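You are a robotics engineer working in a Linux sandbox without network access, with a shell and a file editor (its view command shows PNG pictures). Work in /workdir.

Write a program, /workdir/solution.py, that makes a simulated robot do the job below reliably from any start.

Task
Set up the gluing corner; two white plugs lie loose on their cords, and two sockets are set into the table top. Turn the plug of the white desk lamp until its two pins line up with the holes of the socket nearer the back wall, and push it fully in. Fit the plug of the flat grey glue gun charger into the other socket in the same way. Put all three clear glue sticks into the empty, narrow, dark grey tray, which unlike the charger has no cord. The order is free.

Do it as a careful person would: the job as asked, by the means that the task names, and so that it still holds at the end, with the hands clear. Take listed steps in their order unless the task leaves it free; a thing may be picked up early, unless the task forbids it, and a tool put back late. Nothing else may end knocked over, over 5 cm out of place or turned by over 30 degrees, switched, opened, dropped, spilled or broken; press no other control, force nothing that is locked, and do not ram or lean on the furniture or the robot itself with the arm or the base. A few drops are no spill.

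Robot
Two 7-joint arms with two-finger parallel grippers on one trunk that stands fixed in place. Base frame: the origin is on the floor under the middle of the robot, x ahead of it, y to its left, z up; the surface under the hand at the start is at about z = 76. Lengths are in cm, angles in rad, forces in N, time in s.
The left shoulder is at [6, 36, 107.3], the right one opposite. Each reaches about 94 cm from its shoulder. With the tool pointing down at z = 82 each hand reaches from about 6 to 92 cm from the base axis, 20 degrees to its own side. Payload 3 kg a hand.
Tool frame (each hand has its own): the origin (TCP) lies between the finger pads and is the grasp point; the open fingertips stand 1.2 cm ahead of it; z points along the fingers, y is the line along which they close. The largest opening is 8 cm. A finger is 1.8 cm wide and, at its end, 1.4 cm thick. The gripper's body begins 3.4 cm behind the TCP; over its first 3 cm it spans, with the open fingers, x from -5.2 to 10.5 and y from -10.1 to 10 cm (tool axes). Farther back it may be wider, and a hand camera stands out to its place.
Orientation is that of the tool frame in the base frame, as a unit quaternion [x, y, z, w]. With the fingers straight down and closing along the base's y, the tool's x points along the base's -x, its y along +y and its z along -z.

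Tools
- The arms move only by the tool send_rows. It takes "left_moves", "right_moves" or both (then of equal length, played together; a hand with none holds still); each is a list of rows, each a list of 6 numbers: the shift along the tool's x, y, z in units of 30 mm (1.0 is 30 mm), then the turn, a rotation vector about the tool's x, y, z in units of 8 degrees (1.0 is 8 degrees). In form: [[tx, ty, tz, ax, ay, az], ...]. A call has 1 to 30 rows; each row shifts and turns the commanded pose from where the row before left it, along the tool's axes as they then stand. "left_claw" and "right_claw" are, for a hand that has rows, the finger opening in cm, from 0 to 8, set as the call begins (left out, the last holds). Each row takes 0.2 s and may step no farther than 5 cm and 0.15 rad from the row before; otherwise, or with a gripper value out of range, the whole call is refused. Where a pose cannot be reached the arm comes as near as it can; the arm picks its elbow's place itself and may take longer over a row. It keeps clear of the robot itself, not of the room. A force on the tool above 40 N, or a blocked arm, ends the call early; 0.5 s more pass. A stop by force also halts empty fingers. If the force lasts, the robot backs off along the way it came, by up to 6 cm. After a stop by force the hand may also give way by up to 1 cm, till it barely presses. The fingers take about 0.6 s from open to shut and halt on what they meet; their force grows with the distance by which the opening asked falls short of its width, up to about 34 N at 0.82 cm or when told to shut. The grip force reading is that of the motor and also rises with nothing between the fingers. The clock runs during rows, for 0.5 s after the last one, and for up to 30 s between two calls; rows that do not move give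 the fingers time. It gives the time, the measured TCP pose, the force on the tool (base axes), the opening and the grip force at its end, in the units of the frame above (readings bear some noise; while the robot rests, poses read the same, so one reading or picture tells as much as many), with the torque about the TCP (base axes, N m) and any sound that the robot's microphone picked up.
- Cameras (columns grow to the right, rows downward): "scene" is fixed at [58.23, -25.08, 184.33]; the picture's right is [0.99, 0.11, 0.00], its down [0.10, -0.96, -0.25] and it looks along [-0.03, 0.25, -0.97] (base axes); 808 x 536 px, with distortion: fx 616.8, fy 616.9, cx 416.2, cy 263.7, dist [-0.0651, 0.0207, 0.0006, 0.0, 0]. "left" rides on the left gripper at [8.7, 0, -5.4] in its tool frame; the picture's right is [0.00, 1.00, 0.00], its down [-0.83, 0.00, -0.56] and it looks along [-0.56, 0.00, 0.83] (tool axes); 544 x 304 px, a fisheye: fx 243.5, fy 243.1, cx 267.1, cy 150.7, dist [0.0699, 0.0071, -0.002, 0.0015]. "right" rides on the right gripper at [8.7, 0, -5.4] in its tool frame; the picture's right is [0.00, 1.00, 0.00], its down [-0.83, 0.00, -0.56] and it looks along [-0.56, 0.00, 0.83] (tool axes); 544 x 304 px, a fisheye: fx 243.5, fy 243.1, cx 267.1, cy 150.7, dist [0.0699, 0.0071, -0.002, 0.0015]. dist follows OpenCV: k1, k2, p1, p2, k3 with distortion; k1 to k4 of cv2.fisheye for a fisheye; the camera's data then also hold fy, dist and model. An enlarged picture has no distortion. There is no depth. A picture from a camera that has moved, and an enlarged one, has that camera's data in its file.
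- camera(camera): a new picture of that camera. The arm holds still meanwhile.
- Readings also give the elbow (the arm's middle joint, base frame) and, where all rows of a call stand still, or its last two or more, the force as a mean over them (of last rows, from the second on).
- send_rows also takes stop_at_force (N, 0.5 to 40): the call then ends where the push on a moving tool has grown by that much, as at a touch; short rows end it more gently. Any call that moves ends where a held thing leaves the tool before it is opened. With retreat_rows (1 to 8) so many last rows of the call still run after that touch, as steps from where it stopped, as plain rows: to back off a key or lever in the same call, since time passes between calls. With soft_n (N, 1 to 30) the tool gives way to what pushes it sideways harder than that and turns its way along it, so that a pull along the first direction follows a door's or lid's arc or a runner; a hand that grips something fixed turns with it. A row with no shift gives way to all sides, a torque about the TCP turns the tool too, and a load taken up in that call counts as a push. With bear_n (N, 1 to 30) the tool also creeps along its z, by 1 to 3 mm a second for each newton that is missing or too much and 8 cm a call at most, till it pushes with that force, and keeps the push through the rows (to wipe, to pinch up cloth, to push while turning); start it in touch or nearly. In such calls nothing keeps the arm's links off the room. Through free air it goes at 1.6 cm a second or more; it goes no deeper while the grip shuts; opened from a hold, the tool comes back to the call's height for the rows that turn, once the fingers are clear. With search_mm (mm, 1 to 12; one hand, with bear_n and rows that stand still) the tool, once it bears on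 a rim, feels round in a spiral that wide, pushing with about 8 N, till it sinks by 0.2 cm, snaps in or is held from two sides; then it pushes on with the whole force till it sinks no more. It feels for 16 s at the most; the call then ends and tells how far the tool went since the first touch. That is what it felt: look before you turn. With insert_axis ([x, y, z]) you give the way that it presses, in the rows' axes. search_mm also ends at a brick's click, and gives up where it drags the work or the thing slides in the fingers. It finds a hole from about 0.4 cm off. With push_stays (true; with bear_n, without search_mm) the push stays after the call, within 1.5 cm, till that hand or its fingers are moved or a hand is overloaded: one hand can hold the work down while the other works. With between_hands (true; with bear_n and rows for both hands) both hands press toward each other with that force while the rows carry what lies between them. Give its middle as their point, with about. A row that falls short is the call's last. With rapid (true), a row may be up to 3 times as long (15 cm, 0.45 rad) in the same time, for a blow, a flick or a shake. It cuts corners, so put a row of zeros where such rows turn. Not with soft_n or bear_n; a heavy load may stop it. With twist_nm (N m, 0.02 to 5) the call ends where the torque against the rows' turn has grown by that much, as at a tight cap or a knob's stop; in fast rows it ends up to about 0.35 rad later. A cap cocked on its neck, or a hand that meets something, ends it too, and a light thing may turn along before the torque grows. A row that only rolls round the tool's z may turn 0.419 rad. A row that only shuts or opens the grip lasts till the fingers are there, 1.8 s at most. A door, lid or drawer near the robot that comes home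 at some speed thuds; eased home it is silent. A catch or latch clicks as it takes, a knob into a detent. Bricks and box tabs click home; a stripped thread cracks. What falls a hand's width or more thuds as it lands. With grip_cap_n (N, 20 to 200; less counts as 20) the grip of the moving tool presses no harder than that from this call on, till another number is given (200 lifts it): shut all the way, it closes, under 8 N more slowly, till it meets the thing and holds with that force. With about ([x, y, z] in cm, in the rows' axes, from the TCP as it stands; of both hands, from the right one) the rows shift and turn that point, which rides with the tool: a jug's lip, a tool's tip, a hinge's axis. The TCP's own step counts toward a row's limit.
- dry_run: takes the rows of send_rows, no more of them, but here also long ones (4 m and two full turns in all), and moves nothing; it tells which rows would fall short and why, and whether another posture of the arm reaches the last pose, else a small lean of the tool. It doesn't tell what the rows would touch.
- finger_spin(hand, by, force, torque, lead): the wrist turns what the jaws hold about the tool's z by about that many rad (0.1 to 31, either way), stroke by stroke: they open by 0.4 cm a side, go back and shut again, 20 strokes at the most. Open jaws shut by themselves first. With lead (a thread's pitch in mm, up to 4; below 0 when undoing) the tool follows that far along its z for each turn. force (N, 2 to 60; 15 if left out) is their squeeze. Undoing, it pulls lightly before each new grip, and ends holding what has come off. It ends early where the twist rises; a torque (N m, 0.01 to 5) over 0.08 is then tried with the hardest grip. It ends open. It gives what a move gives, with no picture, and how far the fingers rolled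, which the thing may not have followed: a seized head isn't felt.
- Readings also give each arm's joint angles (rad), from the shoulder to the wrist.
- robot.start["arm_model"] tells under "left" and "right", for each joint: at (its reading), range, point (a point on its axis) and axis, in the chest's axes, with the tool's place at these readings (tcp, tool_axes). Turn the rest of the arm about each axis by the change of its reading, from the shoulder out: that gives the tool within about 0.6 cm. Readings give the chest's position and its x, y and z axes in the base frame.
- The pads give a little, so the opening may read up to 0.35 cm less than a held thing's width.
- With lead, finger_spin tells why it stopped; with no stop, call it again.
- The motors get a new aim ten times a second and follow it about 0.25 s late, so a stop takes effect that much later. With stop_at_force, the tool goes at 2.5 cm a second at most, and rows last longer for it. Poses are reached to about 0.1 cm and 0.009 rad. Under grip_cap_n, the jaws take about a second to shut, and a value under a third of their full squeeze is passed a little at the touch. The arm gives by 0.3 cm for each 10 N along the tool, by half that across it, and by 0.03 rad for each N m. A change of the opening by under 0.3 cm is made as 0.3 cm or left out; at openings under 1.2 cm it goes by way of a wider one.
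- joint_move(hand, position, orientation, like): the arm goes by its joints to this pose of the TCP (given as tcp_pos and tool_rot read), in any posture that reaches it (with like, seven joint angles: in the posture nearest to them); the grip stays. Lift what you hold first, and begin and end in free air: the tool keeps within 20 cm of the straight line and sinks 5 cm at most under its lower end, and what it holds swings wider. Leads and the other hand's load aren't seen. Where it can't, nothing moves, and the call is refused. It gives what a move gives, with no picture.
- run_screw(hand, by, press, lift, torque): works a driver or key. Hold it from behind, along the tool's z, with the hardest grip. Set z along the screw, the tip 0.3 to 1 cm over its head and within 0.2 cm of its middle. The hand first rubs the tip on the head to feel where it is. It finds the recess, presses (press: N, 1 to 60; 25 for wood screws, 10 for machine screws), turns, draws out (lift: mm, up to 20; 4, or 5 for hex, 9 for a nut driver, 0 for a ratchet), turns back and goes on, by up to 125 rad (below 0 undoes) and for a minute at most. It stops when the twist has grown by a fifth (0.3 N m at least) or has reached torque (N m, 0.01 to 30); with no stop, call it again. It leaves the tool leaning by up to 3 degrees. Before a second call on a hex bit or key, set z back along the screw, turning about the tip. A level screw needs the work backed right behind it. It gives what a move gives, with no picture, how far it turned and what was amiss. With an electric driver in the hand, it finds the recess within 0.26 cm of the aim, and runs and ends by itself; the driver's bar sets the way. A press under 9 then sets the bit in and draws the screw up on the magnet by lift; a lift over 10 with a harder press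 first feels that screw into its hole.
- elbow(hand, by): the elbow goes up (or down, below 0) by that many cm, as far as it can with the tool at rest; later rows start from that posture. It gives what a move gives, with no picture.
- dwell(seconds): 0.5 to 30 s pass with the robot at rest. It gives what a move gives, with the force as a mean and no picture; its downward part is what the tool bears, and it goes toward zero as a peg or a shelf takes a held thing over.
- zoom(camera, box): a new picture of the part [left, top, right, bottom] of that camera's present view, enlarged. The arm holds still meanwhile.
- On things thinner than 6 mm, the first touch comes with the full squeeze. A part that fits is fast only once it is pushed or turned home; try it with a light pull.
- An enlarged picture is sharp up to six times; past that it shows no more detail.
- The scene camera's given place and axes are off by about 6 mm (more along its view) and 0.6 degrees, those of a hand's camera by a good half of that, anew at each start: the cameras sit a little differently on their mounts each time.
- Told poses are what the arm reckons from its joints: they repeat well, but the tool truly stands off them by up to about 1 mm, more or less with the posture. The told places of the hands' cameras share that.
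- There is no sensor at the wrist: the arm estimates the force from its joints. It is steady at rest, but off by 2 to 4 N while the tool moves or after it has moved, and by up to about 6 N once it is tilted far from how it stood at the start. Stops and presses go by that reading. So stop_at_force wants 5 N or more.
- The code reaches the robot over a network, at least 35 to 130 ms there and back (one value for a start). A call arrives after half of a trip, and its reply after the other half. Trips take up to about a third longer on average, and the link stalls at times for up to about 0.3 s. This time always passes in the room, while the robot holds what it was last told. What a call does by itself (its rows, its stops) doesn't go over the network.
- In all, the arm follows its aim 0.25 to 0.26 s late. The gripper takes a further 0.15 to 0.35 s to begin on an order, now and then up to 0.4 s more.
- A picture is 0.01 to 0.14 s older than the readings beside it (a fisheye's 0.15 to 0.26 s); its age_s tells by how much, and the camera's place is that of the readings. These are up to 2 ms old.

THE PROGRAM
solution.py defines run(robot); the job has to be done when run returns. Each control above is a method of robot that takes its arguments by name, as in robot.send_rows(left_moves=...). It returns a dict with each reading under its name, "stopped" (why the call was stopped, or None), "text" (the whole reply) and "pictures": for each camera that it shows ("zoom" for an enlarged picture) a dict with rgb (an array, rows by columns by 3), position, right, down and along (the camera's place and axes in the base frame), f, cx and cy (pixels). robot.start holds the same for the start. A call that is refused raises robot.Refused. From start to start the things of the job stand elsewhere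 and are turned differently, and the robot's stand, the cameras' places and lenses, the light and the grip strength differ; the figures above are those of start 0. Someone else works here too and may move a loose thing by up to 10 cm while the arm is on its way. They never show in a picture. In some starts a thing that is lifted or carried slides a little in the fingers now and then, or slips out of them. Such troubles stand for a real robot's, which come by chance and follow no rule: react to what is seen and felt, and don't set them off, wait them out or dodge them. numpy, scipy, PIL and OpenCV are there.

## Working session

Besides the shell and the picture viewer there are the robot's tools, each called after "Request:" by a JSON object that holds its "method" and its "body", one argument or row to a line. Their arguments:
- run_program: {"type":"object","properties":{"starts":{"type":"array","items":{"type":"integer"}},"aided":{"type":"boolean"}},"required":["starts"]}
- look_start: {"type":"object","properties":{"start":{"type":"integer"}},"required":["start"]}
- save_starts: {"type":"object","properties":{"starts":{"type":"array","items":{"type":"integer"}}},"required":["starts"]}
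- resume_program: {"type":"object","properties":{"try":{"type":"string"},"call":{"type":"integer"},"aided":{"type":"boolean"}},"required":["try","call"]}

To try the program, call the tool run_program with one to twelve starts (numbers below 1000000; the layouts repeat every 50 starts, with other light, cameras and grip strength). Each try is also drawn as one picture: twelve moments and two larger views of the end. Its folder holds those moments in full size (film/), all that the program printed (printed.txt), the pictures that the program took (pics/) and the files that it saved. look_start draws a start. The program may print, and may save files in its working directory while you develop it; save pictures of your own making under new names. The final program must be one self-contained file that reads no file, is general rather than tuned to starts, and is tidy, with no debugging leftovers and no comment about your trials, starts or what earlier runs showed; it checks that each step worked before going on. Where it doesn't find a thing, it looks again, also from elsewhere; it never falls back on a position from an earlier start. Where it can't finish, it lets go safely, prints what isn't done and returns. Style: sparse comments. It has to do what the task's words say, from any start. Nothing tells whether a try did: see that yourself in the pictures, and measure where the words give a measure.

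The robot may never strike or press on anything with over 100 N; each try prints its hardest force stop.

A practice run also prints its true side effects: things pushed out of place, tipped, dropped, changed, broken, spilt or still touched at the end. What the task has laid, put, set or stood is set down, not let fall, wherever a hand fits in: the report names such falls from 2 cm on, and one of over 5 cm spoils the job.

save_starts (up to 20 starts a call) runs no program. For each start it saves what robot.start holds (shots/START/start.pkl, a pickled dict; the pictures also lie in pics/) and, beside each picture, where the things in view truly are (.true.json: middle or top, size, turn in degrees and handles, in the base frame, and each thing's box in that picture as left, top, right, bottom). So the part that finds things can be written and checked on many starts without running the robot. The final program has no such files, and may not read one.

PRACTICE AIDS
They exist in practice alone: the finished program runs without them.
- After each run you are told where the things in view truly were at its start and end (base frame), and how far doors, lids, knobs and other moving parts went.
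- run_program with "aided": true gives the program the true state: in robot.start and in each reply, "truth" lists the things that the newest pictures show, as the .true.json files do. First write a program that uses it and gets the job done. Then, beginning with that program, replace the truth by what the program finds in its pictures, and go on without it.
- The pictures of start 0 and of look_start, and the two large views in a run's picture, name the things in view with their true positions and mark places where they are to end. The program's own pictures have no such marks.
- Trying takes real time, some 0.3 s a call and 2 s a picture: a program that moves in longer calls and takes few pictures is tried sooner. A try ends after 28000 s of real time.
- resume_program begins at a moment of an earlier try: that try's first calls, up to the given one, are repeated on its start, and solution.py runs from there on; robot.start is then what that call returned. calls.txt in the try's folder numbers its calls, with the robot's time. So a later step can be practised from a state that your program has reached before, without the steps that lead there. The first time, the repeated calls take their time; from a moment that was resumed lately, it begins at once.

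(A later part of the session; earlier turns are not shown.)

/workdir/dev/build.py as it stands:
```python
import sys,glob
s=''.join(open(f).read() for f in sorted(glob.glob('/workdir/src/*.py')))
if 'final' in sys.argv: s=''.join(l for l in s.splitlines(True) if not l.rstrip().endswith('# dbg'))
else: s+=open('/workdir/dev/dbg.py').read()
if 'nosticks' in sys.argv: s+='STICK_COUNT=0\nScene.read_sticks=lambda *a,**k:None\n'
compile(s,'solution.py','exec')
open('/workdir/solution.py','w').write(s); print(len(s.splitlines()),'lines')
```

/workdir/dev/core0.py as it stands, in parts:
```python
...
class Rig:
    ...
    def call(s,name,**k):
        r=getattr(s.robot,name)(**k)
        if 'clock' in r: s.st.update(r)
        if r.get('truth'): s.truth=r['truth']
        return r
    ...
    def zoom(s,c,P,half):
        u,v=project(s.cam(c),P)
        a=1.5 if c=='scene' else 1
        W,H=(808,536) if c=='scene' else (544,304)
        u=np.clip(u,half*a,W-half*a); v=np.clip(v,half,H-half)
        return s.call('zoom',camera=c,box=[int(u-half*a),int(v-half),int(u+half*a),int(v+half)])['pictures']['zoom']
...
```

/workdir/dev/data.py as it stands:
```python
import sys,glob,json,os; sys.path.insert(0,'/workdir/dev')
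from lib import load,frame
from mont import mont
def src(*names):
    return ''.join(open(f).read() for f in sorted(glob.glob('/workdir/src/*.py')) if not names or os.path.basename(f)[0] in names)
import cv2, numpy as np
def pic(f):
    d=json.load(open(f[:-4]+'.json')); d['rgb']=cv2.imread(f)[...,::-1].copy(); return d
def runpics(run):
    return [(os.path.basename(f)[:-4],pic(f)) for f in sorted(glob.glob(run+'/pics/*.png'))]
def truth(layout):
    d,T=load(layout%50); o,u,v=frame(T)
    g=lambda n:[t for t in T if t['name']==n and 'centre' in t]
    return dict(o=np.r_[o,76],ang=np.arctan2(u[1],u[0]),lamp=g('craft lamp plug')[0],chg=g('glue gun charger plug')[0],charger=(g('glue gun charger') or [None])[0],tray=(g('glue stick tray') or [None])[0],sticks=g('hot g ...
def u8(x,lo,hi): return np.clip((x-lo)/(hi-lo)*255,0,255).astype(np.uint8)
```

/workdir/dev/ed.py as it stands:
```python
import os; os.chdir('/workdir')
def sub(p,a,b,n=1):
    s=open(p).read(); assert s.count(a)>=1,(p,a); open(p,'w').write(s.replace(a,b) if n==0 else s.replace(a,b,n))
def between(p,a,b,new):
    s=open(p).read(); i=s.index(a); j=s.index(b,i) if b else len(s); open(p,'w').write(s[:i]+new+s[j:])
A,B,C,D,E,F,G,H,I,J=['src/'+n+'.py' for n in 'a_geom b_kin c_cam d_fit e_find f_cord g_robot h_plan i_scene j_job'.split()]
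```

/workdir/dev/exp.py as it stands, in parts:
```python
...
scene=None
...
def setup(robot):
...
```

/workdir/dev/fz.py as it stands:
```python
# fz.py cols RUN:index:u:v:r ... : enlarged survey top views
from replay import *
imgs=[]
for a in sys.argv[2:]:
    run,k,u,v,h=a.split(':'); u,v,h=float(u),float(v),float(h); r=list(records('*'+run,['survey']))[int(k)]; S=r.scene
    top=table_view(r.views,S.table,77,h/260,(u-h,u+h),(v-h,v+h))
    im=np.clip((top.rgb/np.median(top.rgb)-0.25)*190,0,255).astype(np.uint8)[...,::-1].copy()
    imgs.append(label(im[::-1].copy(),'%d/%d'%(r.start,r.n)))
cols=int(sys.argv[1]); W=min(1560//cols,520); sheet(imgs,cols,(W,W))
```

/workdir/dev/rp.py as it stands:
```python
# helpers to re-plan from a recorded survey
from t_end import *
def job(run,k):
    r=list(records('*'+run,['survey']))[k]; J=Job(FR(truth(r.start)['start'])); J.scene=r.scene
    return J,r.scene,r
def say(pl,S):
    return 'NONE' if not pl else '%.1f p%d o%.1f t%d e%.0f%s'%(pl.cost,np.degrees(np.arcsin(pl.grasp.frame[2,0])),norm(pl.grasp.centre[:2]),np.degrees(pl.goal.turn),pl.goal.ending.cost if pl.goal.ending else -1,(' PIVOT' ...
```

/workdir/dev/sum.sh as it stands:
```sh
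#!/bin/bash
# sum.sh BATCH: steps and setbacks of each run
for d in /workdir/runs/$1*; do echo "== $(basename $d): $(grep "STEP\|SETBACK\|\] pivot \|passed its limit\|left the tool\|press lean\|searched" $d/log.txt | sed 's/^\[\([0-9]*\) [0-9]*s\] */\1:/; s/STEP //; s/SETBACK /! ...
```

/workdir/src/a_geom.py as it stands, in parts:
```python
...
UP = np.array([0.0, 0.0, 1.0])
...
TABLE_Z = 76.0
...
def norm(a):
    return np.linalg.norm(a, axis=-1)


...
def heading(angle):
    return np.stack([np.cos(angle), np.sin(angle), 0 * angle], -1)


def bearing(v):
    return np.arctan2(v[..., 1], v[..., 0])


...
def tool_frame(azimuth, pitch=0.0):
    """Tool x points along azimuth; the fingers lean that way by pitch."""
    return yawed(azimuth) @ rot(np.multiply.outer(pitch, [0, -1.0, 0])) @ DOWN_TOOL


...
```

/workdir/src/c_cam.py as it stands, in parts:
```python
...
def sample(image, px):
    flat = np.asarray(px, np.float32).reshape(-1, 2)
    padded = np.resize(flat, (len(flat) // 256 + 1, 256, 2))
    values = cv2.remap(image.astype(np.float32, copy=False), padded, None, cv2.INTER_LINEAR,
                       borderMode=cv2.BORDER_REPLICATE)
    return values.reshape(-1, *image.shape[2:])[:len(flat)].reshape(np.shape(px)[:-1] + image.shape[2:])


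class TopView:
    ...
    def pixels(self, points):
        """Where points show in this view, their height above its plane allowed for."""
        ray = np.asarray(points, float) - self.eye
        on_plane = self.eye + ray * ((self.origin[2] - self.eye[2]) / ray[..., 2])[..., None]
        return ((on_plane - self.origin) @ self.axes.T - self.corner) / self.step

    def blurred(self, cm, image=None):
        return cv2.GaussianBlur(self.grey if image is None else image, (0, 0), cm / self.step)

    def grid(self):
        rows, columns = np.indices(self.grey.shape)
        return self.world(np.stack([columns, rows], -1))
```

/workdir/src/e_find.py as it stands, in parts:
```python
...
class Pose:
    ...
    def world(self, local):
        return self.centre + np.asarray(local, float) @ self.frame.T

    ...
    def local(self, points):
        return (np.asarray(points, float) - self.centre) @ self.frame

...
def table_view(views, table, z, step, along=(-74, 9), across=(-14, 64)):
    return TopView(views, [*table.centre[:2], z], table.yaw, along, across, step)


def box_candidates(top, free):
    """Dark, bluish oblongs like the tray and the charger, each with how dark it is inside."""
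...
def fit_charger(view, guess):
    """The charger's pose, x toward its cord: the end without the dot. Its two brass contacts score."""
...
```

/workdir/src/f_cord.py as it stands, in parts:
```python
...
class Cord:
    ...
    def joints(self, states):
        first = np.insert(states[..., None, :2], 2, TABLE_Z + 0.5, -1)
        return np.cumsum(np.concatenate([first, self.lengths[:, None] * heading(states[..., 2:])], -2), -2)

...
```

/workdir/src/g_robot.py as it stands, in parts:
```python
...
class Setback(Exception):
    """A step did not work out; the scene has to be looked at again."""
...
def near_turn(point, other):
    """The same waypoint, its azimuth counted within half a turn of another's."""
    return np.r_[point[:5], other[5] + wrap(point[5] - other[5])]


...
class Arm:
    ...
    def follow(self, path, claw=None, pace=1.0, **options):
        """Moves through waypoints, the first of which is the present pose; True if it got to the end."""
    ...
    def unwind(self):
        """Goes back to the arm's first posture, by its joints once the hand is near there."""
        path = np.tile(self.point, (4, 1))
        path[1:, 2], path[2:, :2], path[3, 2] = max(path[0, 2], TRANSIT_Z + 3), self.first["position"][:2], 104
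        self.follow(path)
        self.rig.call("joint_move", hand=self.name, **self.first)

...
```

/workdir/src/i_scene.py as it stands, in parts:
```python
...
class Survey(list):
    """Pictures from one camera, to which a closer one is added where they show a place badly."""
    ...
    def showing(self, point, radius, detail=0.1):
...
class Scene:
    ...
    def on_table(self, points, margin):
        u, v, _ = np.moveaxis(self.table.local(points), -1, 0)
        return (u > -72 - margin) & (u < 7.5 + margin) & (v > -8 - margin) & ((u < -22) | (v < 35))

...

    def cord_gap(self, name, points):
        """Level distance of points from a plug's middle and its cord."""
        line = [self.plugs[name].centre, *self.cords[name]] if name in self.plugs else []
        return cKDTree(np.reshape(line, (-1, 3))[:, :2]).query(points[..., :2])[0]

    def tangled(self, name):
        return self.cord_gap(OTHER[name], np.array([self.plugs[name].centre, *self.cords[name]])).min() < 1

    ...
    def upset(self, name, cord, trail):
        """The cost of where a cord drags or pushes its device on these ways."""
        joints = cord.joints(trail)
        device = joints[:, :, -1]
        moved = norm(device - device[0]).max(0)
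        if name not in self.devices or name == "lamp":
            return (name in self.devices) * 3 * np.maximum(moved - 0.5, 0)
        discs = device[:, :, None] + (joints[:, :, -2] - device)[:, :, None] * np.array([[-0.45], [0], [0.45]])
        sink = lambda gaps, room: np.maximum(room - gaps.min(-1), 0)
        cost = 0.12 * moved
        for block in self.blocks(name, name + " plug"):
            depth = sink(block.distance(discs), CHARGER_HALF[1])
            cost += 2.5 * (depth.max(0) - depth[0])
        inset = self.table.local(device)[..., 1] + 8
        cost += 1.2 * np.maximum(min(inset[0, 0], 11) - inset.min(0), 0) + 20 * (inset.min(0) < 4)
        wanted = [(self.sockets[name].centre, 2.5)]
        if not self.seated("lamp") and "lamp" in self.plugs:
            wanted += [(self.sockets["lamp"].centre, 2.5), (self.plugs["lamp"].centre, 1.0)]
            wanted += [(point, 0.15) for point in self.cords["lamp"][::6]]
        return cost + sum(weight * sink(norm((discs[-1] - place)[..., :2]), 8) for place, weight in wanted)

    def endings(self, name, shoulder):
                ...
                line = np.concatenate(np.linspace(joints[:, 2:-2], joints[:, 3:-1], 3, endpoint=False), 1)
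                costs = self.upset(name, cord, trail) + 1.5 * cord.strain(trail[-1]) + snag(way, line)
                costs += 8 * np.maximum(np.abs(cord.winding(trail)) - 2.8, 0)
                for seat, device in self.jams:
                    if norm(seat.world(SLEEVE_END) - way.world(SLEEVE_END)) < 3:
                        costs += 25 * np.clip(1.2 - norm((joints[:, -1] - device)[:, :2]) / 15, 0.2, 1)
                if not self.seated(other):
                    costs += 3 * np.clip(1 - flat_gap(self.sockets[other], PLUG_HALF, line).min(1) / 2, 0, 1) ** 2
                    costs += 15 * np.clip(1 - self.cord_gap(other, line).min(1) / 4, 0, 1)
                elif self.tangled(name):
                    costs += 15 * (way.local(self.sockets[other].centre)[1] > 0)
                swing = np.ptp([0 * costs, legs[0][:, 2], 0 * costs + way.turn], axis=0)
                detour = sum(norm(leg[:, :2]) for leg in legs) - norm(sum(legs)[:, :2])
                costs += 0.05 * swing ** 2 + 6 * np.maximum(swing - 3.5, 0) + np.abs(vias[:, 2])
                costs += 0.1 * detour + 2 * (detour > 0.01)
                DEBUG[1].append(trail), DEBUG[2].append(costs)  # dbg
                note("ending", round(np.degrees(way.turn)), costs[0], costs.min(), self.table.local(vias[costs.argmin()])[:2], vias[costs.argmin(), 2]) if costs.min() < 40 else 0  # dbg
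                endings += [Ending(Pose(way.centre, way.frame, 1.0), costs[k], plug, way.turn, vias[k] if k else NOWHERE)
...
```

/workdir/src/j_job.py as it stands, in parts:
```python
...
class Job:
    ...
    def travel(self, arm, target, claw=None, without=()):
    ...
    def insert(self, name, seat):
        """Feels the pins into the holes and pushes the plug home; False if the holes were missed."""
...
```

```bash
cd /workdir && bash dev/sum.sh 047; grep -v "changed by\|travel\|sticks\|push \|TRUTH socket" runs/047_start588/log.txt | cut -c1-170 | head -60
```

```text
== 047_start543: 18:charger 22:!the fingers came down on something 32:lamp 40:pivot 70:press 95:charger 114:charger 142:press 
== 047_start588: 19:charger 59:lamp 67:pivot 68:47N 68:!the thing slipped or was held back 84:lamp 93:50N 93:!the thing slipped or was held back 99:56N 100:48N 101:46N 101:text: stopped (right hand): the force on the tool passed its limit at 46 N (the readings are from after the stop); the commanded pose is now the measured one 116:searched (-62 8) False 122:searched (-62 40) False 127:searched (-38 40) False 134:searched (-38 8) False 140:searched (-14 10) False 
Not done: the lamp's plug is not in its socket
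Not done: the charger's plug is not in its socket
[2 0s] table 1.05 0.71 0.70
[4 3s] calibrate right [0.10 0.01 0.53] [-0.25 0.10 0.19] 0.73
[6 3s] sockets (0.70 0.78)
[7 3s] lamps (((-3.40 23.80 -0.90) 166 0.79) ((-5.00 -10.60 11.10) -149 0.22))
[16 10s] lamps (((-3.20 25.00 -0.90) -180 0.86) ((-31.00 -16.00 11.10) 58 0.42))
[17 10s] boxes (2.09 1.49 0.25) (1.07 0.73 1.31)
[19 10s] plugs (((-19.00 15.00) 1.00 -2.20 -0.20 18.00 17.00) ((-22.00 22.00) 0.90 -1.70 -3.80 21.00 19.00))
[19 10s]       TRUTH glue gun charger plug err [-0.07 0.03 0.07] z 78.10 yaw err 0.52 tilt 3.45 true 1
[19 10s]       TRUTH craft lamp plug err [-0.01 0.12 0.07] z 78.10 yaw err -0.33 tilt 1.17 true 2
[19 10s] STEP charger
[19 10s] ending -46 12.52 9.03 [-19.50 13.00] -1.00
[19 10s] ending 314 52.62 31.51 [-19.50 13.00] -1.00
[19 10s] ending 134 8.85 4.35 [-19.50 13.00] 0.00
[19 10s] plan right 1.04 grasp [0.00 0.00 0.70] -20.00 skew 0.00 goal [-19.50 -0.00 1.20] turn 134.29
[21 30s] plug seen [0.26 0.01 0.19] 0.47 4.03
[21 30s]       TRUTH glue gun charger plug err [0.30 0.07 0.26] z 78.10 yaw err -0.77 tilt 4.03 true 1
[21 30s] plan right 0.48 grasp [0.00 0.00 0.70] -10.00 skew 0.00 goal [-19.50 -0.00 1.20] turn 135.47
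[25 37s] held [0.30 -0.02 0.69] was [0.11 -0.04 0.59] [0.03 3.41 -0.13] 0.51
[25 37s]       TRUTH glue gun charger plug err [0.09 -0.03 0.12] z 78.10 yaw err -0.62 tilt 0.60 true 1
[27 40s] held [0.33 0.01 0.67] was [0.30 -0.02 0.69] [-0.12 0.43 0.09] 0.42
[27 40s]       TRUTH glue gun charger plug err [0.02 0.01 0.09] z 80.60 yaw err -0.68 tilt 0.09 true 1
[27 40s] carry cost 0.00 0.38 turn 135.41
[27 40s] seat tilt 0.00 via [-19.50 13.00 -76.90]
[30 49s] socket seen [-0.06 0.27 0.00] -0.10 0.62
[31 49s] held [0.33 -0.00 0.74] was [0.33 0.01 0.67] [0.97 -0.02 0.16] 0.53
[31 49s]       TRUTH glue gun charger plug err [-0.04 -0.02 0.01] z 82.10 yaw err -0.14 tilt 0.99 true 1
[33 51s] held [0.34 -0.01 0.74] was [0.33 -0.00 0.74] [0.06 -0.40 -0.43] 0.53
[33 51s]       TRUTH glue gun charger plug err [-0.04 0.05 0.05] z 80.60 yaw err 0.14 tilt 0.81 true 1
[37 56s] touch 0.68 [-2.04 -0.18 0.13]
[43 65s]    text: heard: snap
[45 68s] eased 78.91 [9.68 2.43 -4.50]
[46 68s] held [0.37 -0.03 0.68] was [0.34 -0.01 0.74] [-0.70 0.50 0.41] 0.47
[46 68s]       TRUTH glue gun charger plug err [0.05 0.05 0.01] z 77.20 yaw err 0.48 tilt 0.93 true 0
[46 68s] end 1.84 [9.68 2.43 -4.50] True
[56 78s] lamps (((-3.20 25.00 -0.90) -180 0.86) ((-9.60 -21.80 11.10) -95 0.40))
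[56 78s] glow 0.00
[57 78s] boxes (2.08 0.80 1.50) (1.08 1.51 0.74)
[59 78s] plugs (((-20.00 0.00) 1.00 -28.40 100.00 25.00 18.00) ((-23.00 6.00) 0.71 -6.70 -4.90 21.00 18.00))
[59 78s]       TRUTH glue gun charger plug err [0.01 0.22 -0.05] z 77.20 yaw err 0.72 tilt 0.00 true 0
[59 78s]       TRUTH craft lamp plug err [-0.04 0.01 0.11] z 78.10 yaw err -0.23 tilt 5.38 true 4
[59 78s] STEP lamp
[59 78s] ending -44 17.42 17.42 [-11.48 2.89] 0.00
[59 78s] ending 136 0.96 0.96 [-11.48 2.89] 0.00
[59 78s] plan right 6.50 grasp [0.00 0.00 0.70] -10.00 skew 0.00 goal [-6.39 0.00 1.99] turn 136.15
[61 99s] plug seen [0.33 0.04 -0.18] 0.33 3.67
[61 99s]       TRUTH craft lamp plug err [0.43 0.08 -0.07] z 78.10 yaw err -0.94 tilt 3.67 true 4
[61 99s] plan right 3.39 grasp [-0.00 -0.60 0.55] 18.00 skew 0.00 goal [-0.26 0.00 1.19] turn 136.58
[65 105s] held [0.72 0.00 0.59] was [0.43 0.04 0.66] [-0.27 7.62 -0.09] 0.39
[65 105s]       TRUTH craft lamp plug err [0.04 0.03 0.07] z 78.10 yaw err 0.14 tilt 4.17 true 4
[67 108s] held [0.67 -0.03 0.60] was [0.72 0.00 0.59] [-0.09 1.07 -0.58] 0.35
[67 108s]       TRUTH craft lamp plug err [0.08 0.02 0.03] z 80.30 yaw err 0.67 tilt 5.04 true 4
[67 108s] carry cost 5.53 0.29 turn 136.00
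[67 108s] pivot tilt 14.32 via [nan nan nan]
[68 116s]    stopped: stopped in row 29 (right hand): the force on the tool passed its limit at 47 N (the readings are from after th
[68 116s] SETBACK the thing slipped or was held back
[69 116s] carry cost 20.00 0.18 turn -106.71
[81 132s] lamps (((-4.00 24.60 -0.90) 171 0.86) ((-9.60 -21.60 11.10) -95 0.40))
[82 132s] boxes (2.09 1.51 1.44) (1.07 0.72 0.66)
[84 132s] plugs (((-20.00 0.00) 1.00 -16.50 100.00 25.00 15.00) ((-24.00 6.00) 0.86 -2.70 -7.00 20.50 7.00))
[84 132s]       TRUTH glue gun charger plug err [0.01 0.12 -0.05] z 77.20 yaw err 0.72 tilt 0.00 true 1
```

View /workdir/runs/047_start588/film.png

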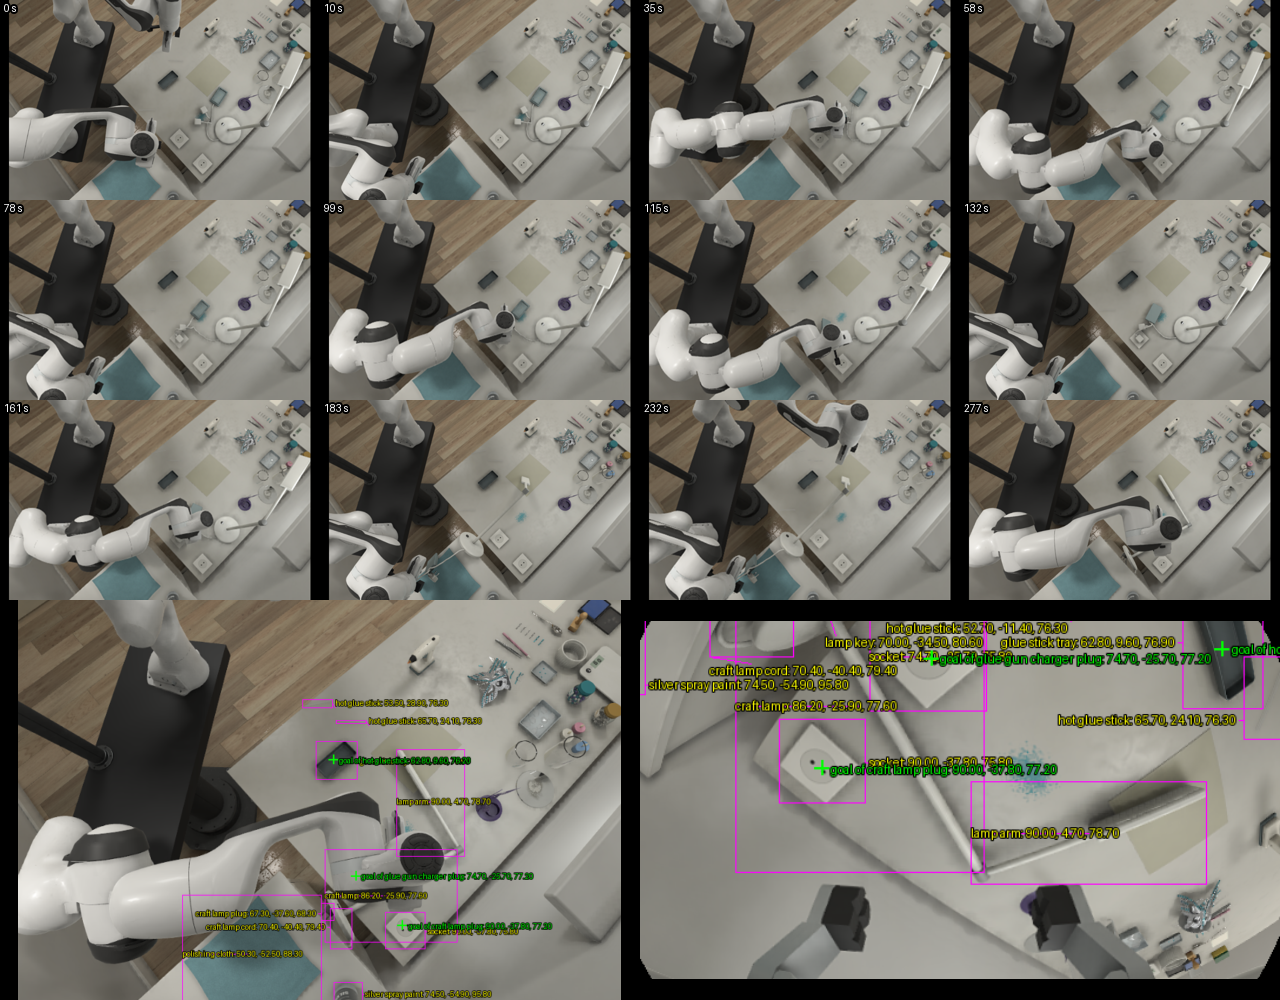

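```bash
cd /workdir && grep -v "changed by\|sticks\|push \|TRUTH socket\|lamps\|boxes" runs/047_start588/log.txt | cut -c1-170 | sed -n '/\[84 132s\] STEP/,/\[110/p' | head -30; sed -n '93,103p' runs/047_start588/calls.txt | cut -c1-200; cd dev; python3 fz.py 3 047_start588:1:-18:10:14 047_start588:2:-18:10:14; cp a.png b.png; ls ../runs/047_start588/pics/*.png | xargs -n1 basename | sed 's/.png//' | sed -n '45,62p' | tr '\n' ' '
```

```text
[84 132s] STEP lamp
[84 132s] ending -56 18.27 18.27 [-11.77 2.86] 0.00
[84 132s] ending 124 0.70 0.70 [-11.77 2.86] 0.00
[84 132s] plan right 1.76 grasp [-0.00 -0.60 0.55] 25.00 skew 0.00 goal [0.00 0.00 1.20] turn 123.65
[84 132s] travel right [75.58 -18.61 86.72] 0.53
[86 152s] plug seen [0.22 -0.01 -0.22] 0.52 9.69
[86 152s]       TRUTH craft lamp plug err [0.12 -0.03 -0.21] z 78.10 yaw err -0.46 tilt 9.69 true 11
[86 152s] plan right 1.46 grasp [-0.00 -0.60 0.55] 25.00 skew 0.00 goal [0.00 0.00 1.20] turn 124.05
[90 158s] held [0.38 0.02 0.58] was [0.30 0.03 0.81] [-0.32 -0.51 -0.24] 0.41
[90 158s]       TRUTH craft lamp plug err [0.11 0.08 -0.06] z 78.20 yaw err -0.18 tilt 10.17 true 9
[92 161s] held [0.37 0.01 0.56] was [0.38 0.02 0.58] [0.16 1.43 -0.15] 0.45
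[92 161s]       TRUTH craft lamp plug err [0.16 0.07 -0.01] z 80.60 yaw err -0.13 tilt 8.76 true 9
[92 161s] carry cost 0.46 0.86 turn 123.84
[92 161s] seat tilt 0.00 via [nan nan nan]
[93 166s]    stopped: stopped in row 17 (right hand): the force on the tool passed its limit at 50 N (the readings are from after th
[93 166s] SETBACK the thing slipped or was held back
[94 167s] carry cost 20.07 0.13 turn -53.97
[99 177s]    stopped: stopped in row 3 (right hand): the force on the tool passed its limit at 56 N (the readings are from after the
[100 178s]    stopped: stopped in row 3 (right hand): the force on the tool passed its limit at 48 N (the readings are from after the
[101 179s]    stopped: stopped (right hand): the force on the tool passed its limit at 46 N (the readings are from after the stop); t
[101 179s]    text: heard: pop
[101 179s]    text: stopped (right hand): the force on the tool passed its limit at 46 N (the readings are from after the stop); the commanded pose is now the measured on
[110 182s] plugs (((-26.00 -6.00) 0.66 -73.50 -42.80 18.00 6.50) ((4.00 -6.00) 0.57 -42.30 -109.80 21.00 19.50) ((-29.00 32.00) 0.52 -32.40 -25.30 11.50 12.00) ((-26.00 -
93 166.3 s send_rows
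94 167.1 s send_rows
95 171.1 s send_rows
96 172.7 s send_rows
97 174.5 s send_rows
98 175.9 s send_rows
99 177.0 s send_rows
100 178.0 s send_rows
101 179.3 s joint_move
102 182.5 s send_rows
103 182.7 s camera
096_zoom 097_zoom 098_zoom 099_zoom 100_zoom 104_zoom 108_zoom 111_zoom 124_scene 125_zoom 126_zoom 127_zoom 128_zoom 129_zoom 130_zoom 131_zoom 134_zoom 135_left 
```

View /workdir/dev/b.png

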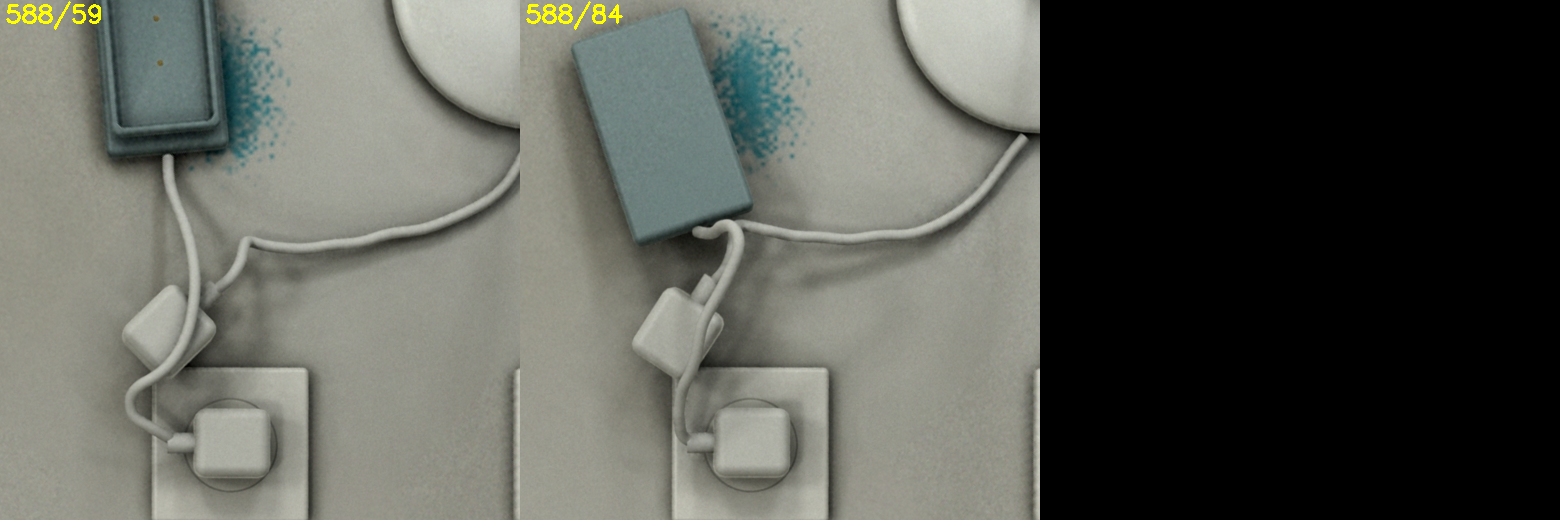

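```bash
cd /workdir && python3 - <<'E'
import sys; sys.path.insert(0,'dev')
from ed import *
sub(G,'''        self.follow(path)
        self.rig.call("joint_move"''','''        if not self.follow(path, 8.0, 0.5) and "force" in str(self.rig.state["stopped"]):
            raise Setback("the hand is caught on something")
        self.rig.call("joint_move"''')
sub(I,'''            wanted += [(self.sockets["lamp"].centre, 2.5), (self.plugs["lamp"].centre, 1.0)]
''','''            swept = sink(norm((joints[:, :, -8:-1] - self.plugs["lamp"].centre)[..., :2]), 4.5)
            cost += 4 * (swept.max(0) - swept[0])
            wanted += [(self.sockets["lamp"].centre, 2.5), (self.plugs["lamp"].centre, 1.0)]
''')
E
cd dev; cat t6.py | head -30;  python3 t6.py 047_start588:0:c 046_start538:0:c 045_start438:0:c 046_start518:0:c 047_start543:0:c
```

```text
# t6.py RUN:k:name ... : best endings drawn
from rp import *
def pic(run,k,name):
    J,S,r=job(run,int(k)); V=Survey(None,r.views); S.plugs=dict(S.homes); S.read_plugs(V); name={'l':'lamp','c':'charger'}[name]
    top=table_view(V,S.table,77.5,0.07,*(((-20,9),(-7,22)) if name=='lamp' else ((-58,-8),(-14,36))))
    P=lambda pts:np.rint(top.pixels(pts)).astype(np.int32)
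    En=S.endings(name,J.rig.arms[0].chain.shoulder); C,tr,c=Scene.endings.__globals__['DEBUG']; tr=np.stack(tr,1); c=np.array(c)
    im=np.clip((top.rgb/np.median(top.rgb)-0.3)*200,0,255).astype(np.uint8)[...,::-1].copy(); s='%s w%d '%(run[-3:],np.degrees(C.wound))
    cv2.polylines(im,[P(C.joints(tr[0,0,0]))],False,(0,200,255),1)
    for w,col in zip(np.argsort(c.min(1)),((0,0,255),(255,0,0),None)):
        k=c[w].argmin(); j=C.joints(tr[:,w,k]); s+='%d:%.0f '%(np.degrees(tr[-1,w,k,2]-tr[0,w,k,2]),c[w,k])
        if col: cv2.polylines(im,[P(j[-1])],False,col,2); cv2.polylines(im,[P(j[:,0])],False,(255,0,255),1)
    return label(im[::-1].copy(),s,im.shape[0]/650)
if __name__=='__main__':
    sheet([pic(*a.split(':')) for a in sys.argv[1:]],min(4,len(sys.argv)-1),(390,390))
```

View /workdir/dev/a.png

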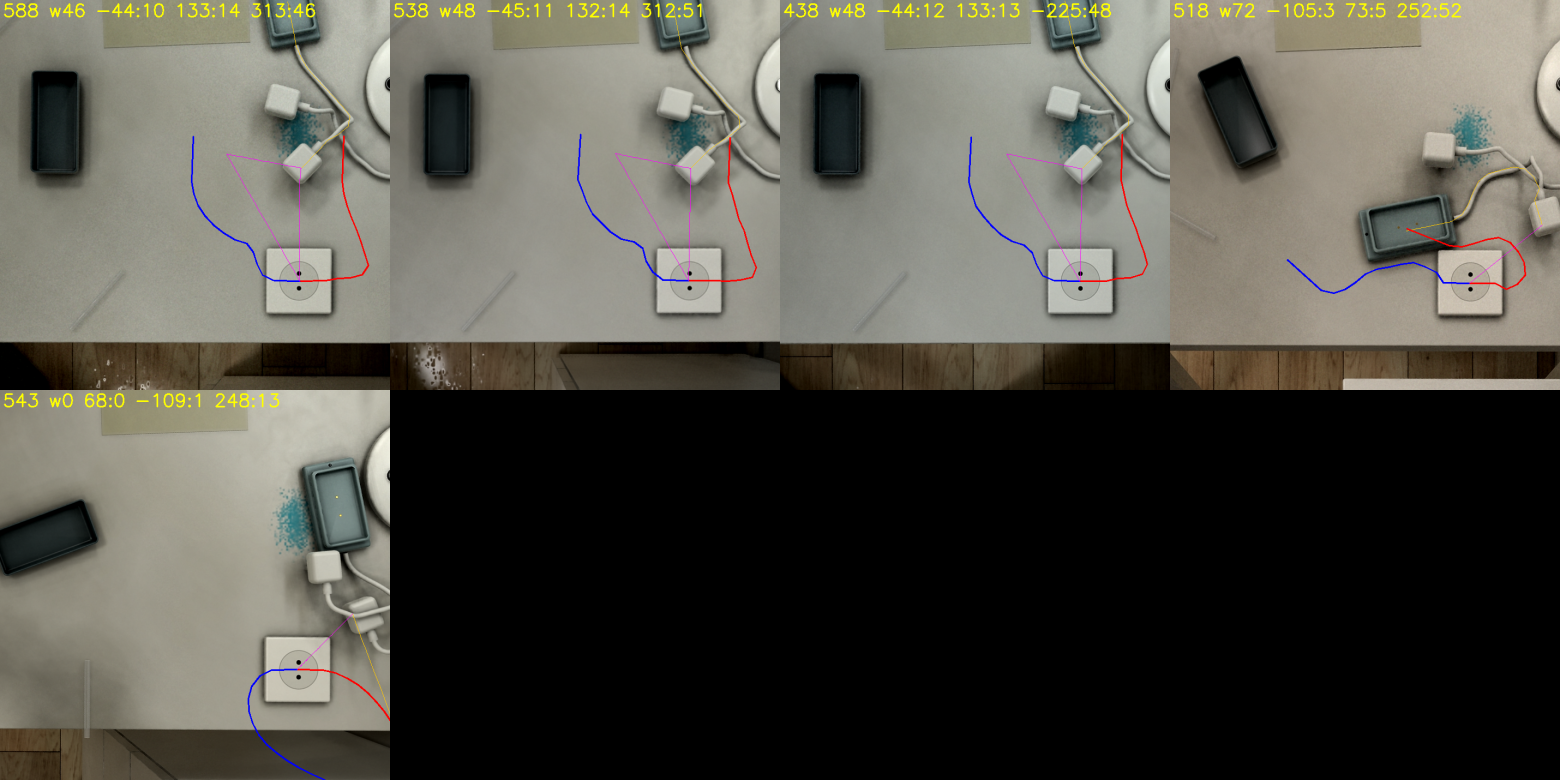

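```bash
cd /workdir && python3 - <<'E'
import sys; sys.path.insert(0,'dev')
from ed import *
sub(I,'''                    costs += 15 * np.clip(1 - self.cord_gap(other, line).min(1) / 4, 0, 1)
''','''                    costs += 15 * np.clip(1 - self.cord_gap(other, line, 20).min(1) / 4, 0, 1)
''')
between(I,'''    def cord_gap(self, name, points):''','''    def tangled(''','''    def cord_gap(self, name, points, stages=1):
        """Level distance of points from a cord and its plug, taken at so many stages of the way to the socket."""
        if name not in self.plugs:
            return np.full(points.shape[:-1], np.inf)
        line = np.concatenate([np.linspace(self.plugs[name].centre, self.sockets[name].centre, stages), self.cords[name]])
        return cKDTree(line[:, :2]).query(points[..., :2])[0]

''')
E
grep "boxes" runs/047_start543/log.txt runs/045_start493/log.txt; cd dev;  python3 t6.py 047_start588:0:c 046_start538:0:c 045_start438:0:c 046_start518:0:c; sed -n '/^def box_candidates/,/^def lamp_cand/p' ../src/e_find.py
```

```text
runs/047_start543/log.txt:[17 12s] boxes (1.94 1.34 0.93) (1.27 0.84 0.61)
runs/047_start543/log.txt:[32 48s] boxes (1.89 1.34 0.94) (1.27 0.84 0.59)
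runs/047_start543/log.txt:[95 152s] boxes (1.94 0.60 1.33) (1.27 1.60 0.83)
runs/047_start543/log.txt:[114 200s] boxes (1.93 0.54 1.33) (1.26 1.60 0.84)
runs/047_start543/log.txt:[168 292s] boxes (1.86 0.79 1.33) (1.28 1.58 0.84)
runs/045_start493/log.txt:[18 12s] boxes (1.88 0.54 1.39) (1.15 1.53 0.79)
runs/045_start493/log.txt:[33 48s] boxes (1.88 0.52 1.39) (1.14 1.49 0.79)
runs/045_start493/log.txt:[117 192s] boxes (1.88 0.64 0.89) (1.15 1.60 0.69)
runs/045_start493/log.txt:[136 236s] boxes (1.89 0.64 1.39) (1.14 1.58 0.78)
runs/045_start493/log.txt:[177 305s] boxes (1.91 0.62 1.51) (1.21 1.53 0.85)
def box_candidates(top, free):
    """Dark, bluish oblongs like the tray and the charger, each with how dark it is inside."""
    angles = np.radians(np.arange(0, 180, 3.0))
    half = (TRAY_HALF + CHARGER_HALF) / 2
    grey, blue = (image - np.median(image[free & top.seen]) for image in (top.grey, top.blurred(0.2, top.blue)))
    tinted = np.clip(blue / 0.05, 0, 1) * np.clip((0.4 - blue) / 0.1, 0, 1)
    maps = -outline_maps(top, rectangle(half, top.step, 0.4), angles, 0.4, 0.06, grey - 3 * np.clip(blue, -0.05, 0.15))
    maps *= filled_maps(top, half - 0.8, angles, tinted) * free
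    inside, outside = (rectangle(half + grow, 0.5)[0] for grow in (-1.2, 2.5))
    found = [box for box in peaks(top, maps, angles, 3.0, 5) if box.score > 0.3]
    for box in found:
        box.dark = (np.percentile(sample(grey, top.pixels(box.world(outside))), 65)
                    - np.percentile(sample(grey, top.pixels(box.world(inside))), 30))
    return found


def spot(view, points, size):
    """How much darker than its surroundings the darkest of these places is."""
    blur = size / view.pixel(points.reshape(-1, 3)[0])
    px = view.project(points)
    return (sample(view.log_grey(3 * blur), px) - sample(view.log_grey(blur), px)).max(-1)


def lamp_candidates(top):
```

View /workdir/dev/a.png

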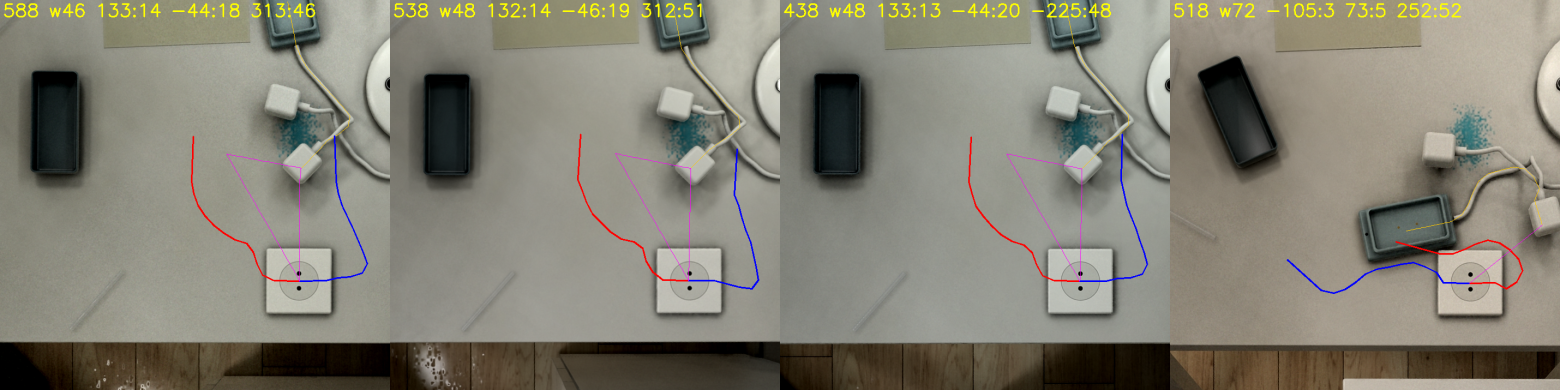

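```bash
cd /workdir/dev && cat > t10.py <<'E'
from rp import *
J,S,r=job(sys.argv[1],int(sys.argv[2])); V=Survey(None,r.views)
top=table_view(V,S.table,TABLE_Z+1,0.2); free=S.on_table(top.grid(),2)
for b in box_candidates(top,free): print(S.table.local(b.centre),b.score,b.dark,fit_charger(V.showing(b.centre,8),b).score)
blue=top.blurred(0.2,top.blue); blue-=np.median(blue[free&top.seen])
im=np.hstack([np.clip(top.rgb/np.median(top.rgb)*150,0,255)[...,::-1],np.repeat(np.clip(128+blue*600,0,255)[...,None],3,2)]).astype(np.uint8)
cv2.imwrite('a.png',im[::-1]); 
for p in ((-14,22),(-14,19),(-16,25)): print(sample(blue,top.pixels(S.table.world([*p,0]))[None]))
E
python3 t10.py 047_start543 0; cd ..; python3 dev/build.py nosticks
```

```text
[-52.2  17.    0.1] 0.8294822 0.81631905 0.4367585
[-55.   15.8   0.1] 0.45224017 0.7095004 0.39011285
[-16.2  18.6   0.1] 0.42301577 0.43507034 0.18725249
[-49.4  18.2   0.1] 0.4062332 0.8491355 0.4200454
[-17.4  21.4   0.1] 0.38831046 0.4448882 0.11831761
[0.13]
[0.13]
[0.13]
2672 lines
```

View /workdir/dev/a.png

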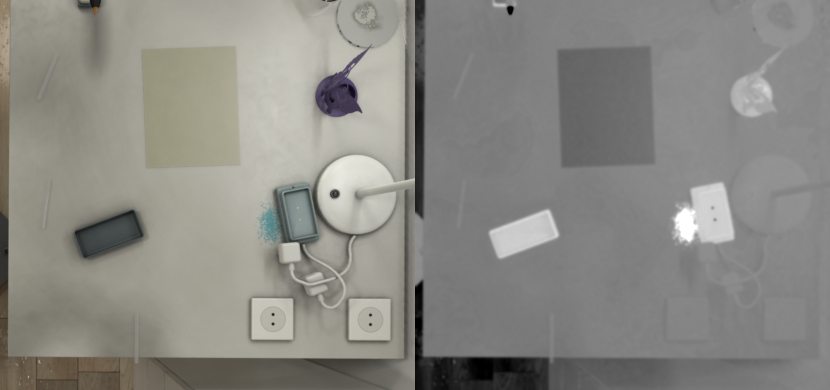

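Request:
{"method": "run_program", "body": {
  "starts": [588],
  "aided": true
}}

```text
start 588: the program ran to its end; ended at 425 s after 223 calls; force stops 1, the hardest at 44 N; side effects: gun dock tipped; picture: runs/048_start588/film.png
truly, at the start (base frame, cm): glue gun charger plug middle [84.0, -14.4, 78.1], turned 97.0 degrees; socket middle [74.7, -25.7, 75.8], turned -129.0 degrees; craft lamp plug middle [86.9, -6.8, 78.1], turned 37.0 degrees; socket middle [90.0, -37.8, 75.8], turned -129.0 degrees; hot glue stick middle [65.7, 24.1, 76.3], turned -175.0 degrees; glue stick tray top [62.8, 9.6, 76.2], turned 51.0 degrees; hot glue stick middle [52.7, -11.4, 76.3], turned 10.0 degrees; hot glue stick middle [53.5, 28.9, 76.3], turned -158.0 degrees; polishing cloth middle [50.4, -52.5, 88.3], its own corners [[48.5, -34.3, 88.3], [32.6, -53.5, 88.3], [51.9, -69.8, 88.3], [67.8, -50.5, 88.4]], 100% lying open; silver spray paint middle [74.5, -54.9, 95.8], turned -129.0 degrees; glue stick tray middle [62.8, 9.6, 76.9], turned 51.0 degrees; spray bottle middle [65.0, -65.2, 101.5], turned -129.0 degrees; silicone glue mat middle [88.5, 17.8, 76.1], turned -126.0 degrees; craft lamp cord middle [91.9, -17.4, 77.3]; glue gun trigger middle [86.7, 48.7, 83.6], slid to -0.0 (shut 0.0, open 0.8); glue gun charger cord middle [91.8, -10.0, 77.8]
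truly, at the end (base frame, cm): glue gun charger plug middle [74.7, -25.7, 77.2], turned -129.0 degrees; socket middle [74.7, -25.7, 75.8], turned -129.0 degrees; craft lamp plug middle [90.0, -37.8, 77.2], turned -128.0 degrees; socket middle [90.0, -37.8, 75.8], turned -129.0 degrees; hot glue stick middle [65.7, 24.1, 76.3], turned -175.0 degrees; glue stick tray top [62.8, 9.6, 76.2], turned 51.0 degrees; hot glue stick middle [52.7, -11.4, 76.3], turned 10.0 degrees; hot glue stick middle [53.5, 28.9, 76.3], turned -158.0 degrees; polishing cloth middle [50.4, -52.5, 88.3], its own corners [[48.5, -34.3, 88.3], [32.6, -53.5, 88.3], [51.9, -69.8, 88.3], [67.8, -50.5, 88.4]], 100% lying open; spray bottle middle [65.0, -65.2, 101.5], turned -129.0 degrees; silver spray paint middle [74.5, -54.9, 95.8], turned -129.0 degrees
truly, parts that move: glue gun trigger slides from 0 (shut) to 8 (open) mm: -0 at the start, -0 to -0 on the way, -0 at the end; lamp key slides from 0 (shut) to 2 (open) mm: -0 at the start, -0 to -0 on the way, -0 at the end; top craft chest drawer slides from 0 (shut) to 343 (open) mm: 0 at the start, 0 to 0 on the way, 0 at the end
Setback (lamp): the thing slipped or was held back
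Setback (lamp): the plug is not squarely in the fingers
Setback (lamp): the plug is not squarely in the fingers
Setback (lamp): the plug is not squarely in the fingers
```

```bash
cd /workdir && grep "held \|seat tilt" runs/048_start588/log.txt | head -3 | cut -c1-80; cat > dev/e10.py <<'E'
def run(robot):
    J=setup(robot); a=J.rig.arms[0]; T=J.scene.table; p0=a.point
    def wp(uv,z,turn):
        p=p0.copy(); p[2]=z; p[5]+=np.radians(turn)
        if uv: p[:2]=T.world([*uv,0])[:2]
        return p
    W=[p0,wp(None,90,0),wp((-29,16.5),86,10),wp((-19.5,0),82.5,135)]
    L=J.rig.arms[1]; tgt=T.world([-22,20,0]); out=bearing(tgt-L.chain.shoulder)
    J.travel(L,Pose(tgt-30*heading(out)+14*UP,tool_frame(out+np.pi,0.6)),8.0)
    for s,e in zip(W[:-1],W[1:]):
        for q in np.linspace(s,e,4)[1:]:
            a.follow([near_turn(a.point,q),q],pace=0.6); L.camera.zoom(tgt+3*UP,17)
E
python3 dev/exp.py dev/e10.py 048_start588 0; sed -n '/^def outline_maps/,/^def peaks/p' src/*.py | head -50;  sed -n '/^def peaks/,/^$/p' src/*.py
```

```text
[25 39s] held [0.27 -0.01 0.77] was [0.11 0.05 0.72] [-0.08 3.67 -0.18] 0.49
[27 41s] held [0.25 -0.01 0.72] was [0.27 -0.01 0.77] [-0.10 0.51 0.02] 0.41
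[27 41s] seat tilt 0.00 via [-29.00 16.45 -76.90]
def outline_maps(top, outline, angles, blur, floor, image=None):
    """For each angle, how clearly a light (above 0) or dark shape lies round each pixel."""
    gy, gx = np.gradient(top.blurred(blur, image))
    level = np.hypot(gx, gy) + floor * top.step / blur
    points, normals = outline
    reach = int(norm(points).max() / top.step) + 2
    maps = []
    for angle in angles:
        turn = yawed(angle - top.angle)
        at = np.rint(points @ turn.T / top.step).astype(int) + reach
        total = 0
        for slope, share in zip((gx, gy), (normals @ turn.T).T):
            kernel = np.zeros((2 * reach + 1,) * 2, np.float32)
            np.add.at(kernel, (at[:, 1], at[:, 0]), -share / len(points))
            total = total + cv2.filter2D(slope / level, -1, kernel, borderType=cv2.BORDER_CONSTANT)
        maps.append(total)
    return np.array(maps)


def filled_maps(top, half, angles, image):
    """For each angle, the mean of an image over an oblong round each pixel."""
    reach = int(norm(half[:2]) / top.step) + 1
    y, x = np.mgrid[-reach:reach + 1, -reach:reach + 1] * top.step
    kernels = [(np.abs(np.dstack([x, y]) @ yawed(angle - top.angle)[:2, :2]) < half[:2]).all(2) for angle in angles]
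    return np.array([cv2.filter2D(image.astype(np.float32), -1, kernel / kernel.sum()) for kernel in kernels])


def peaks(top, maps, angles, apart, count):
def peaks(top, maps, angles, apart, count):
    """The best places of a stack of score maps, as level poses."""
    best, found = maps.max(0) * top.seen, []
    for _ in range(count):
        row, column = np.unravel_index(best.argmax(), best.shape)
        if best[row, column] <= 0:
            break
        angle = angles[maps[:, row, column].argmax()]
        found.append(Pose(top.world([column, row]), yawed(angle), best[row, column]))
        cv2.circle(best, (int(column), int(row)), int(apart / top.step), 0, -1)
    return found
```

Request:
{"method": "resume_program", "body": {
  "try": "048_start588",
  "call": 27
}}

```text
start 588: the program crashed; ended at 47 s after 6 calls; force stops 0; side effects: gun dock plug is still touched; picture: runs/049_start588/film.png
truly, at the start (base frame, cm): glue gun charger plug middle [84.0, -14.4, 78.1], turned 97.0 degrees; socket middle [74.7, -25.7, 75.8], turned -129.0 degrees; craft lamp plug middle [86.9, -6.8, 78.1], turned 37.0 degrees; socket middle [90.0, -37.8, 75.8], turned -129.0 degrees; hot glue stick middle [65.7, 24.1, 76.3], turned -175.0 degrees; glue stick tray top [62.8, 9.6, 76.2], turned 51.0 degrees; hot glue stick middle [52.7, -11.4, 76.3], turned 10.0 degrees; hot glue stick middle [53.5, 28.9, 76.3], turned -158.0 degrees; polishing cloth middle [50.4, -52.5, 88.3], its own corners [[48.5, -34.3, 88.3], [32.6, -53.5, 88.3], [51.9, -69.8, 88.3], [67.8, -50.5, 88.4]], 100% lying open; silver spray paint middle [74.5, -54.9, 95.8], turned -129.0 degrees; glue stick tray middle [62.8, 9.6, 76.9], turned 51.0 degrees; spray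 bottle middle [65.0, -65.2, 101.5], turned -129.0 degrees; silicone glue mat middle [88.5, 17.8, 76.1], turned -126.0 degrees; craft lamp cord middle [91.9, -17.4, 77.3]; glue gun trigger middle [86.7, 48.7, 83.6], slid to -0.0 (shut 0.0, open 0.8); glue gun charger cord middle [91.8, -10.0, 77.8]
truly, at the end (base frame, cm): glue gun charger plug middle [83.9, -14.4, 83.1], turned 97.0 degrees; socket middle [74.7, -25.7, 75.8], turned -129.0 degrees; craft lamp plug middle [86.9, -6.8, 78.1], turned 37.0 degrees; socket middle [90.0, -37.8, 75.8], turned -129.0 degrees; hot glue stick middle [65.7, 24.1, 76.3], turned -175.0 degrees; glue stick tray top [62.8, 9.6, 76.2], turned 51.0 degrees; hot glue stick middle [52.7, -11.4, 76.3], turned 10.0 degrees; hot glue stick middle [53.5, 28.9, 76.3], turned -158.0 degrees; glue gun charger cord middle [91.4, -10.7, 81.1]; craft lamp cord middle [91.9, -17.4, 77.3]; glue stick tray middle [62.8, 9.6, 76.9], turned 51.0 degrees; lamp key middle [99.5, -13.4, 78.0], slid to -0.0 (shut 0.0, open 0.2); craft lamp middle [103.2, -16.4, 95.9], turned -129.0 degrees; glue gun charger middle [95.8, 2.5, 77.5], turned -117.0 degrees; plain butterfly candle holder middle [112.9, 1.4, 81.4], turned -137.0 degrees; silicone glue mat middle [88.5, 17.8, 76.1], turned -126.0 degrees
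truly, parts that move: glue gun trigger slides from 0 (shut) to 8 (open) mm: -0 at the start, -0 to -0 on the way, -0 at the end; lamp key slides from 0 (shut) to 2 (open) mm: -0 at the start, -0 to -0 on the way, -0 at the end; top craft chest drawer slides from 0 (shut) to 343 (open) mm: 0 at the start, 0 to 0 on the way, 0 at the end
Traceback (most recent call last):
  File "solution.py", line 2718, in run
    a.follow([near_turn(a.point,q),q],pace=0.6); L.camera.zoom(tgt+3*UP,17)
                                                 ~~~~~~~~~~~~~^^^^^^^^^^^^^
  File "solution.py", line 1095, in zoom
    raise Setback(f"the {self.name} camera does not see the place")
<run_path>.Setback: the left camera does not see the place
```

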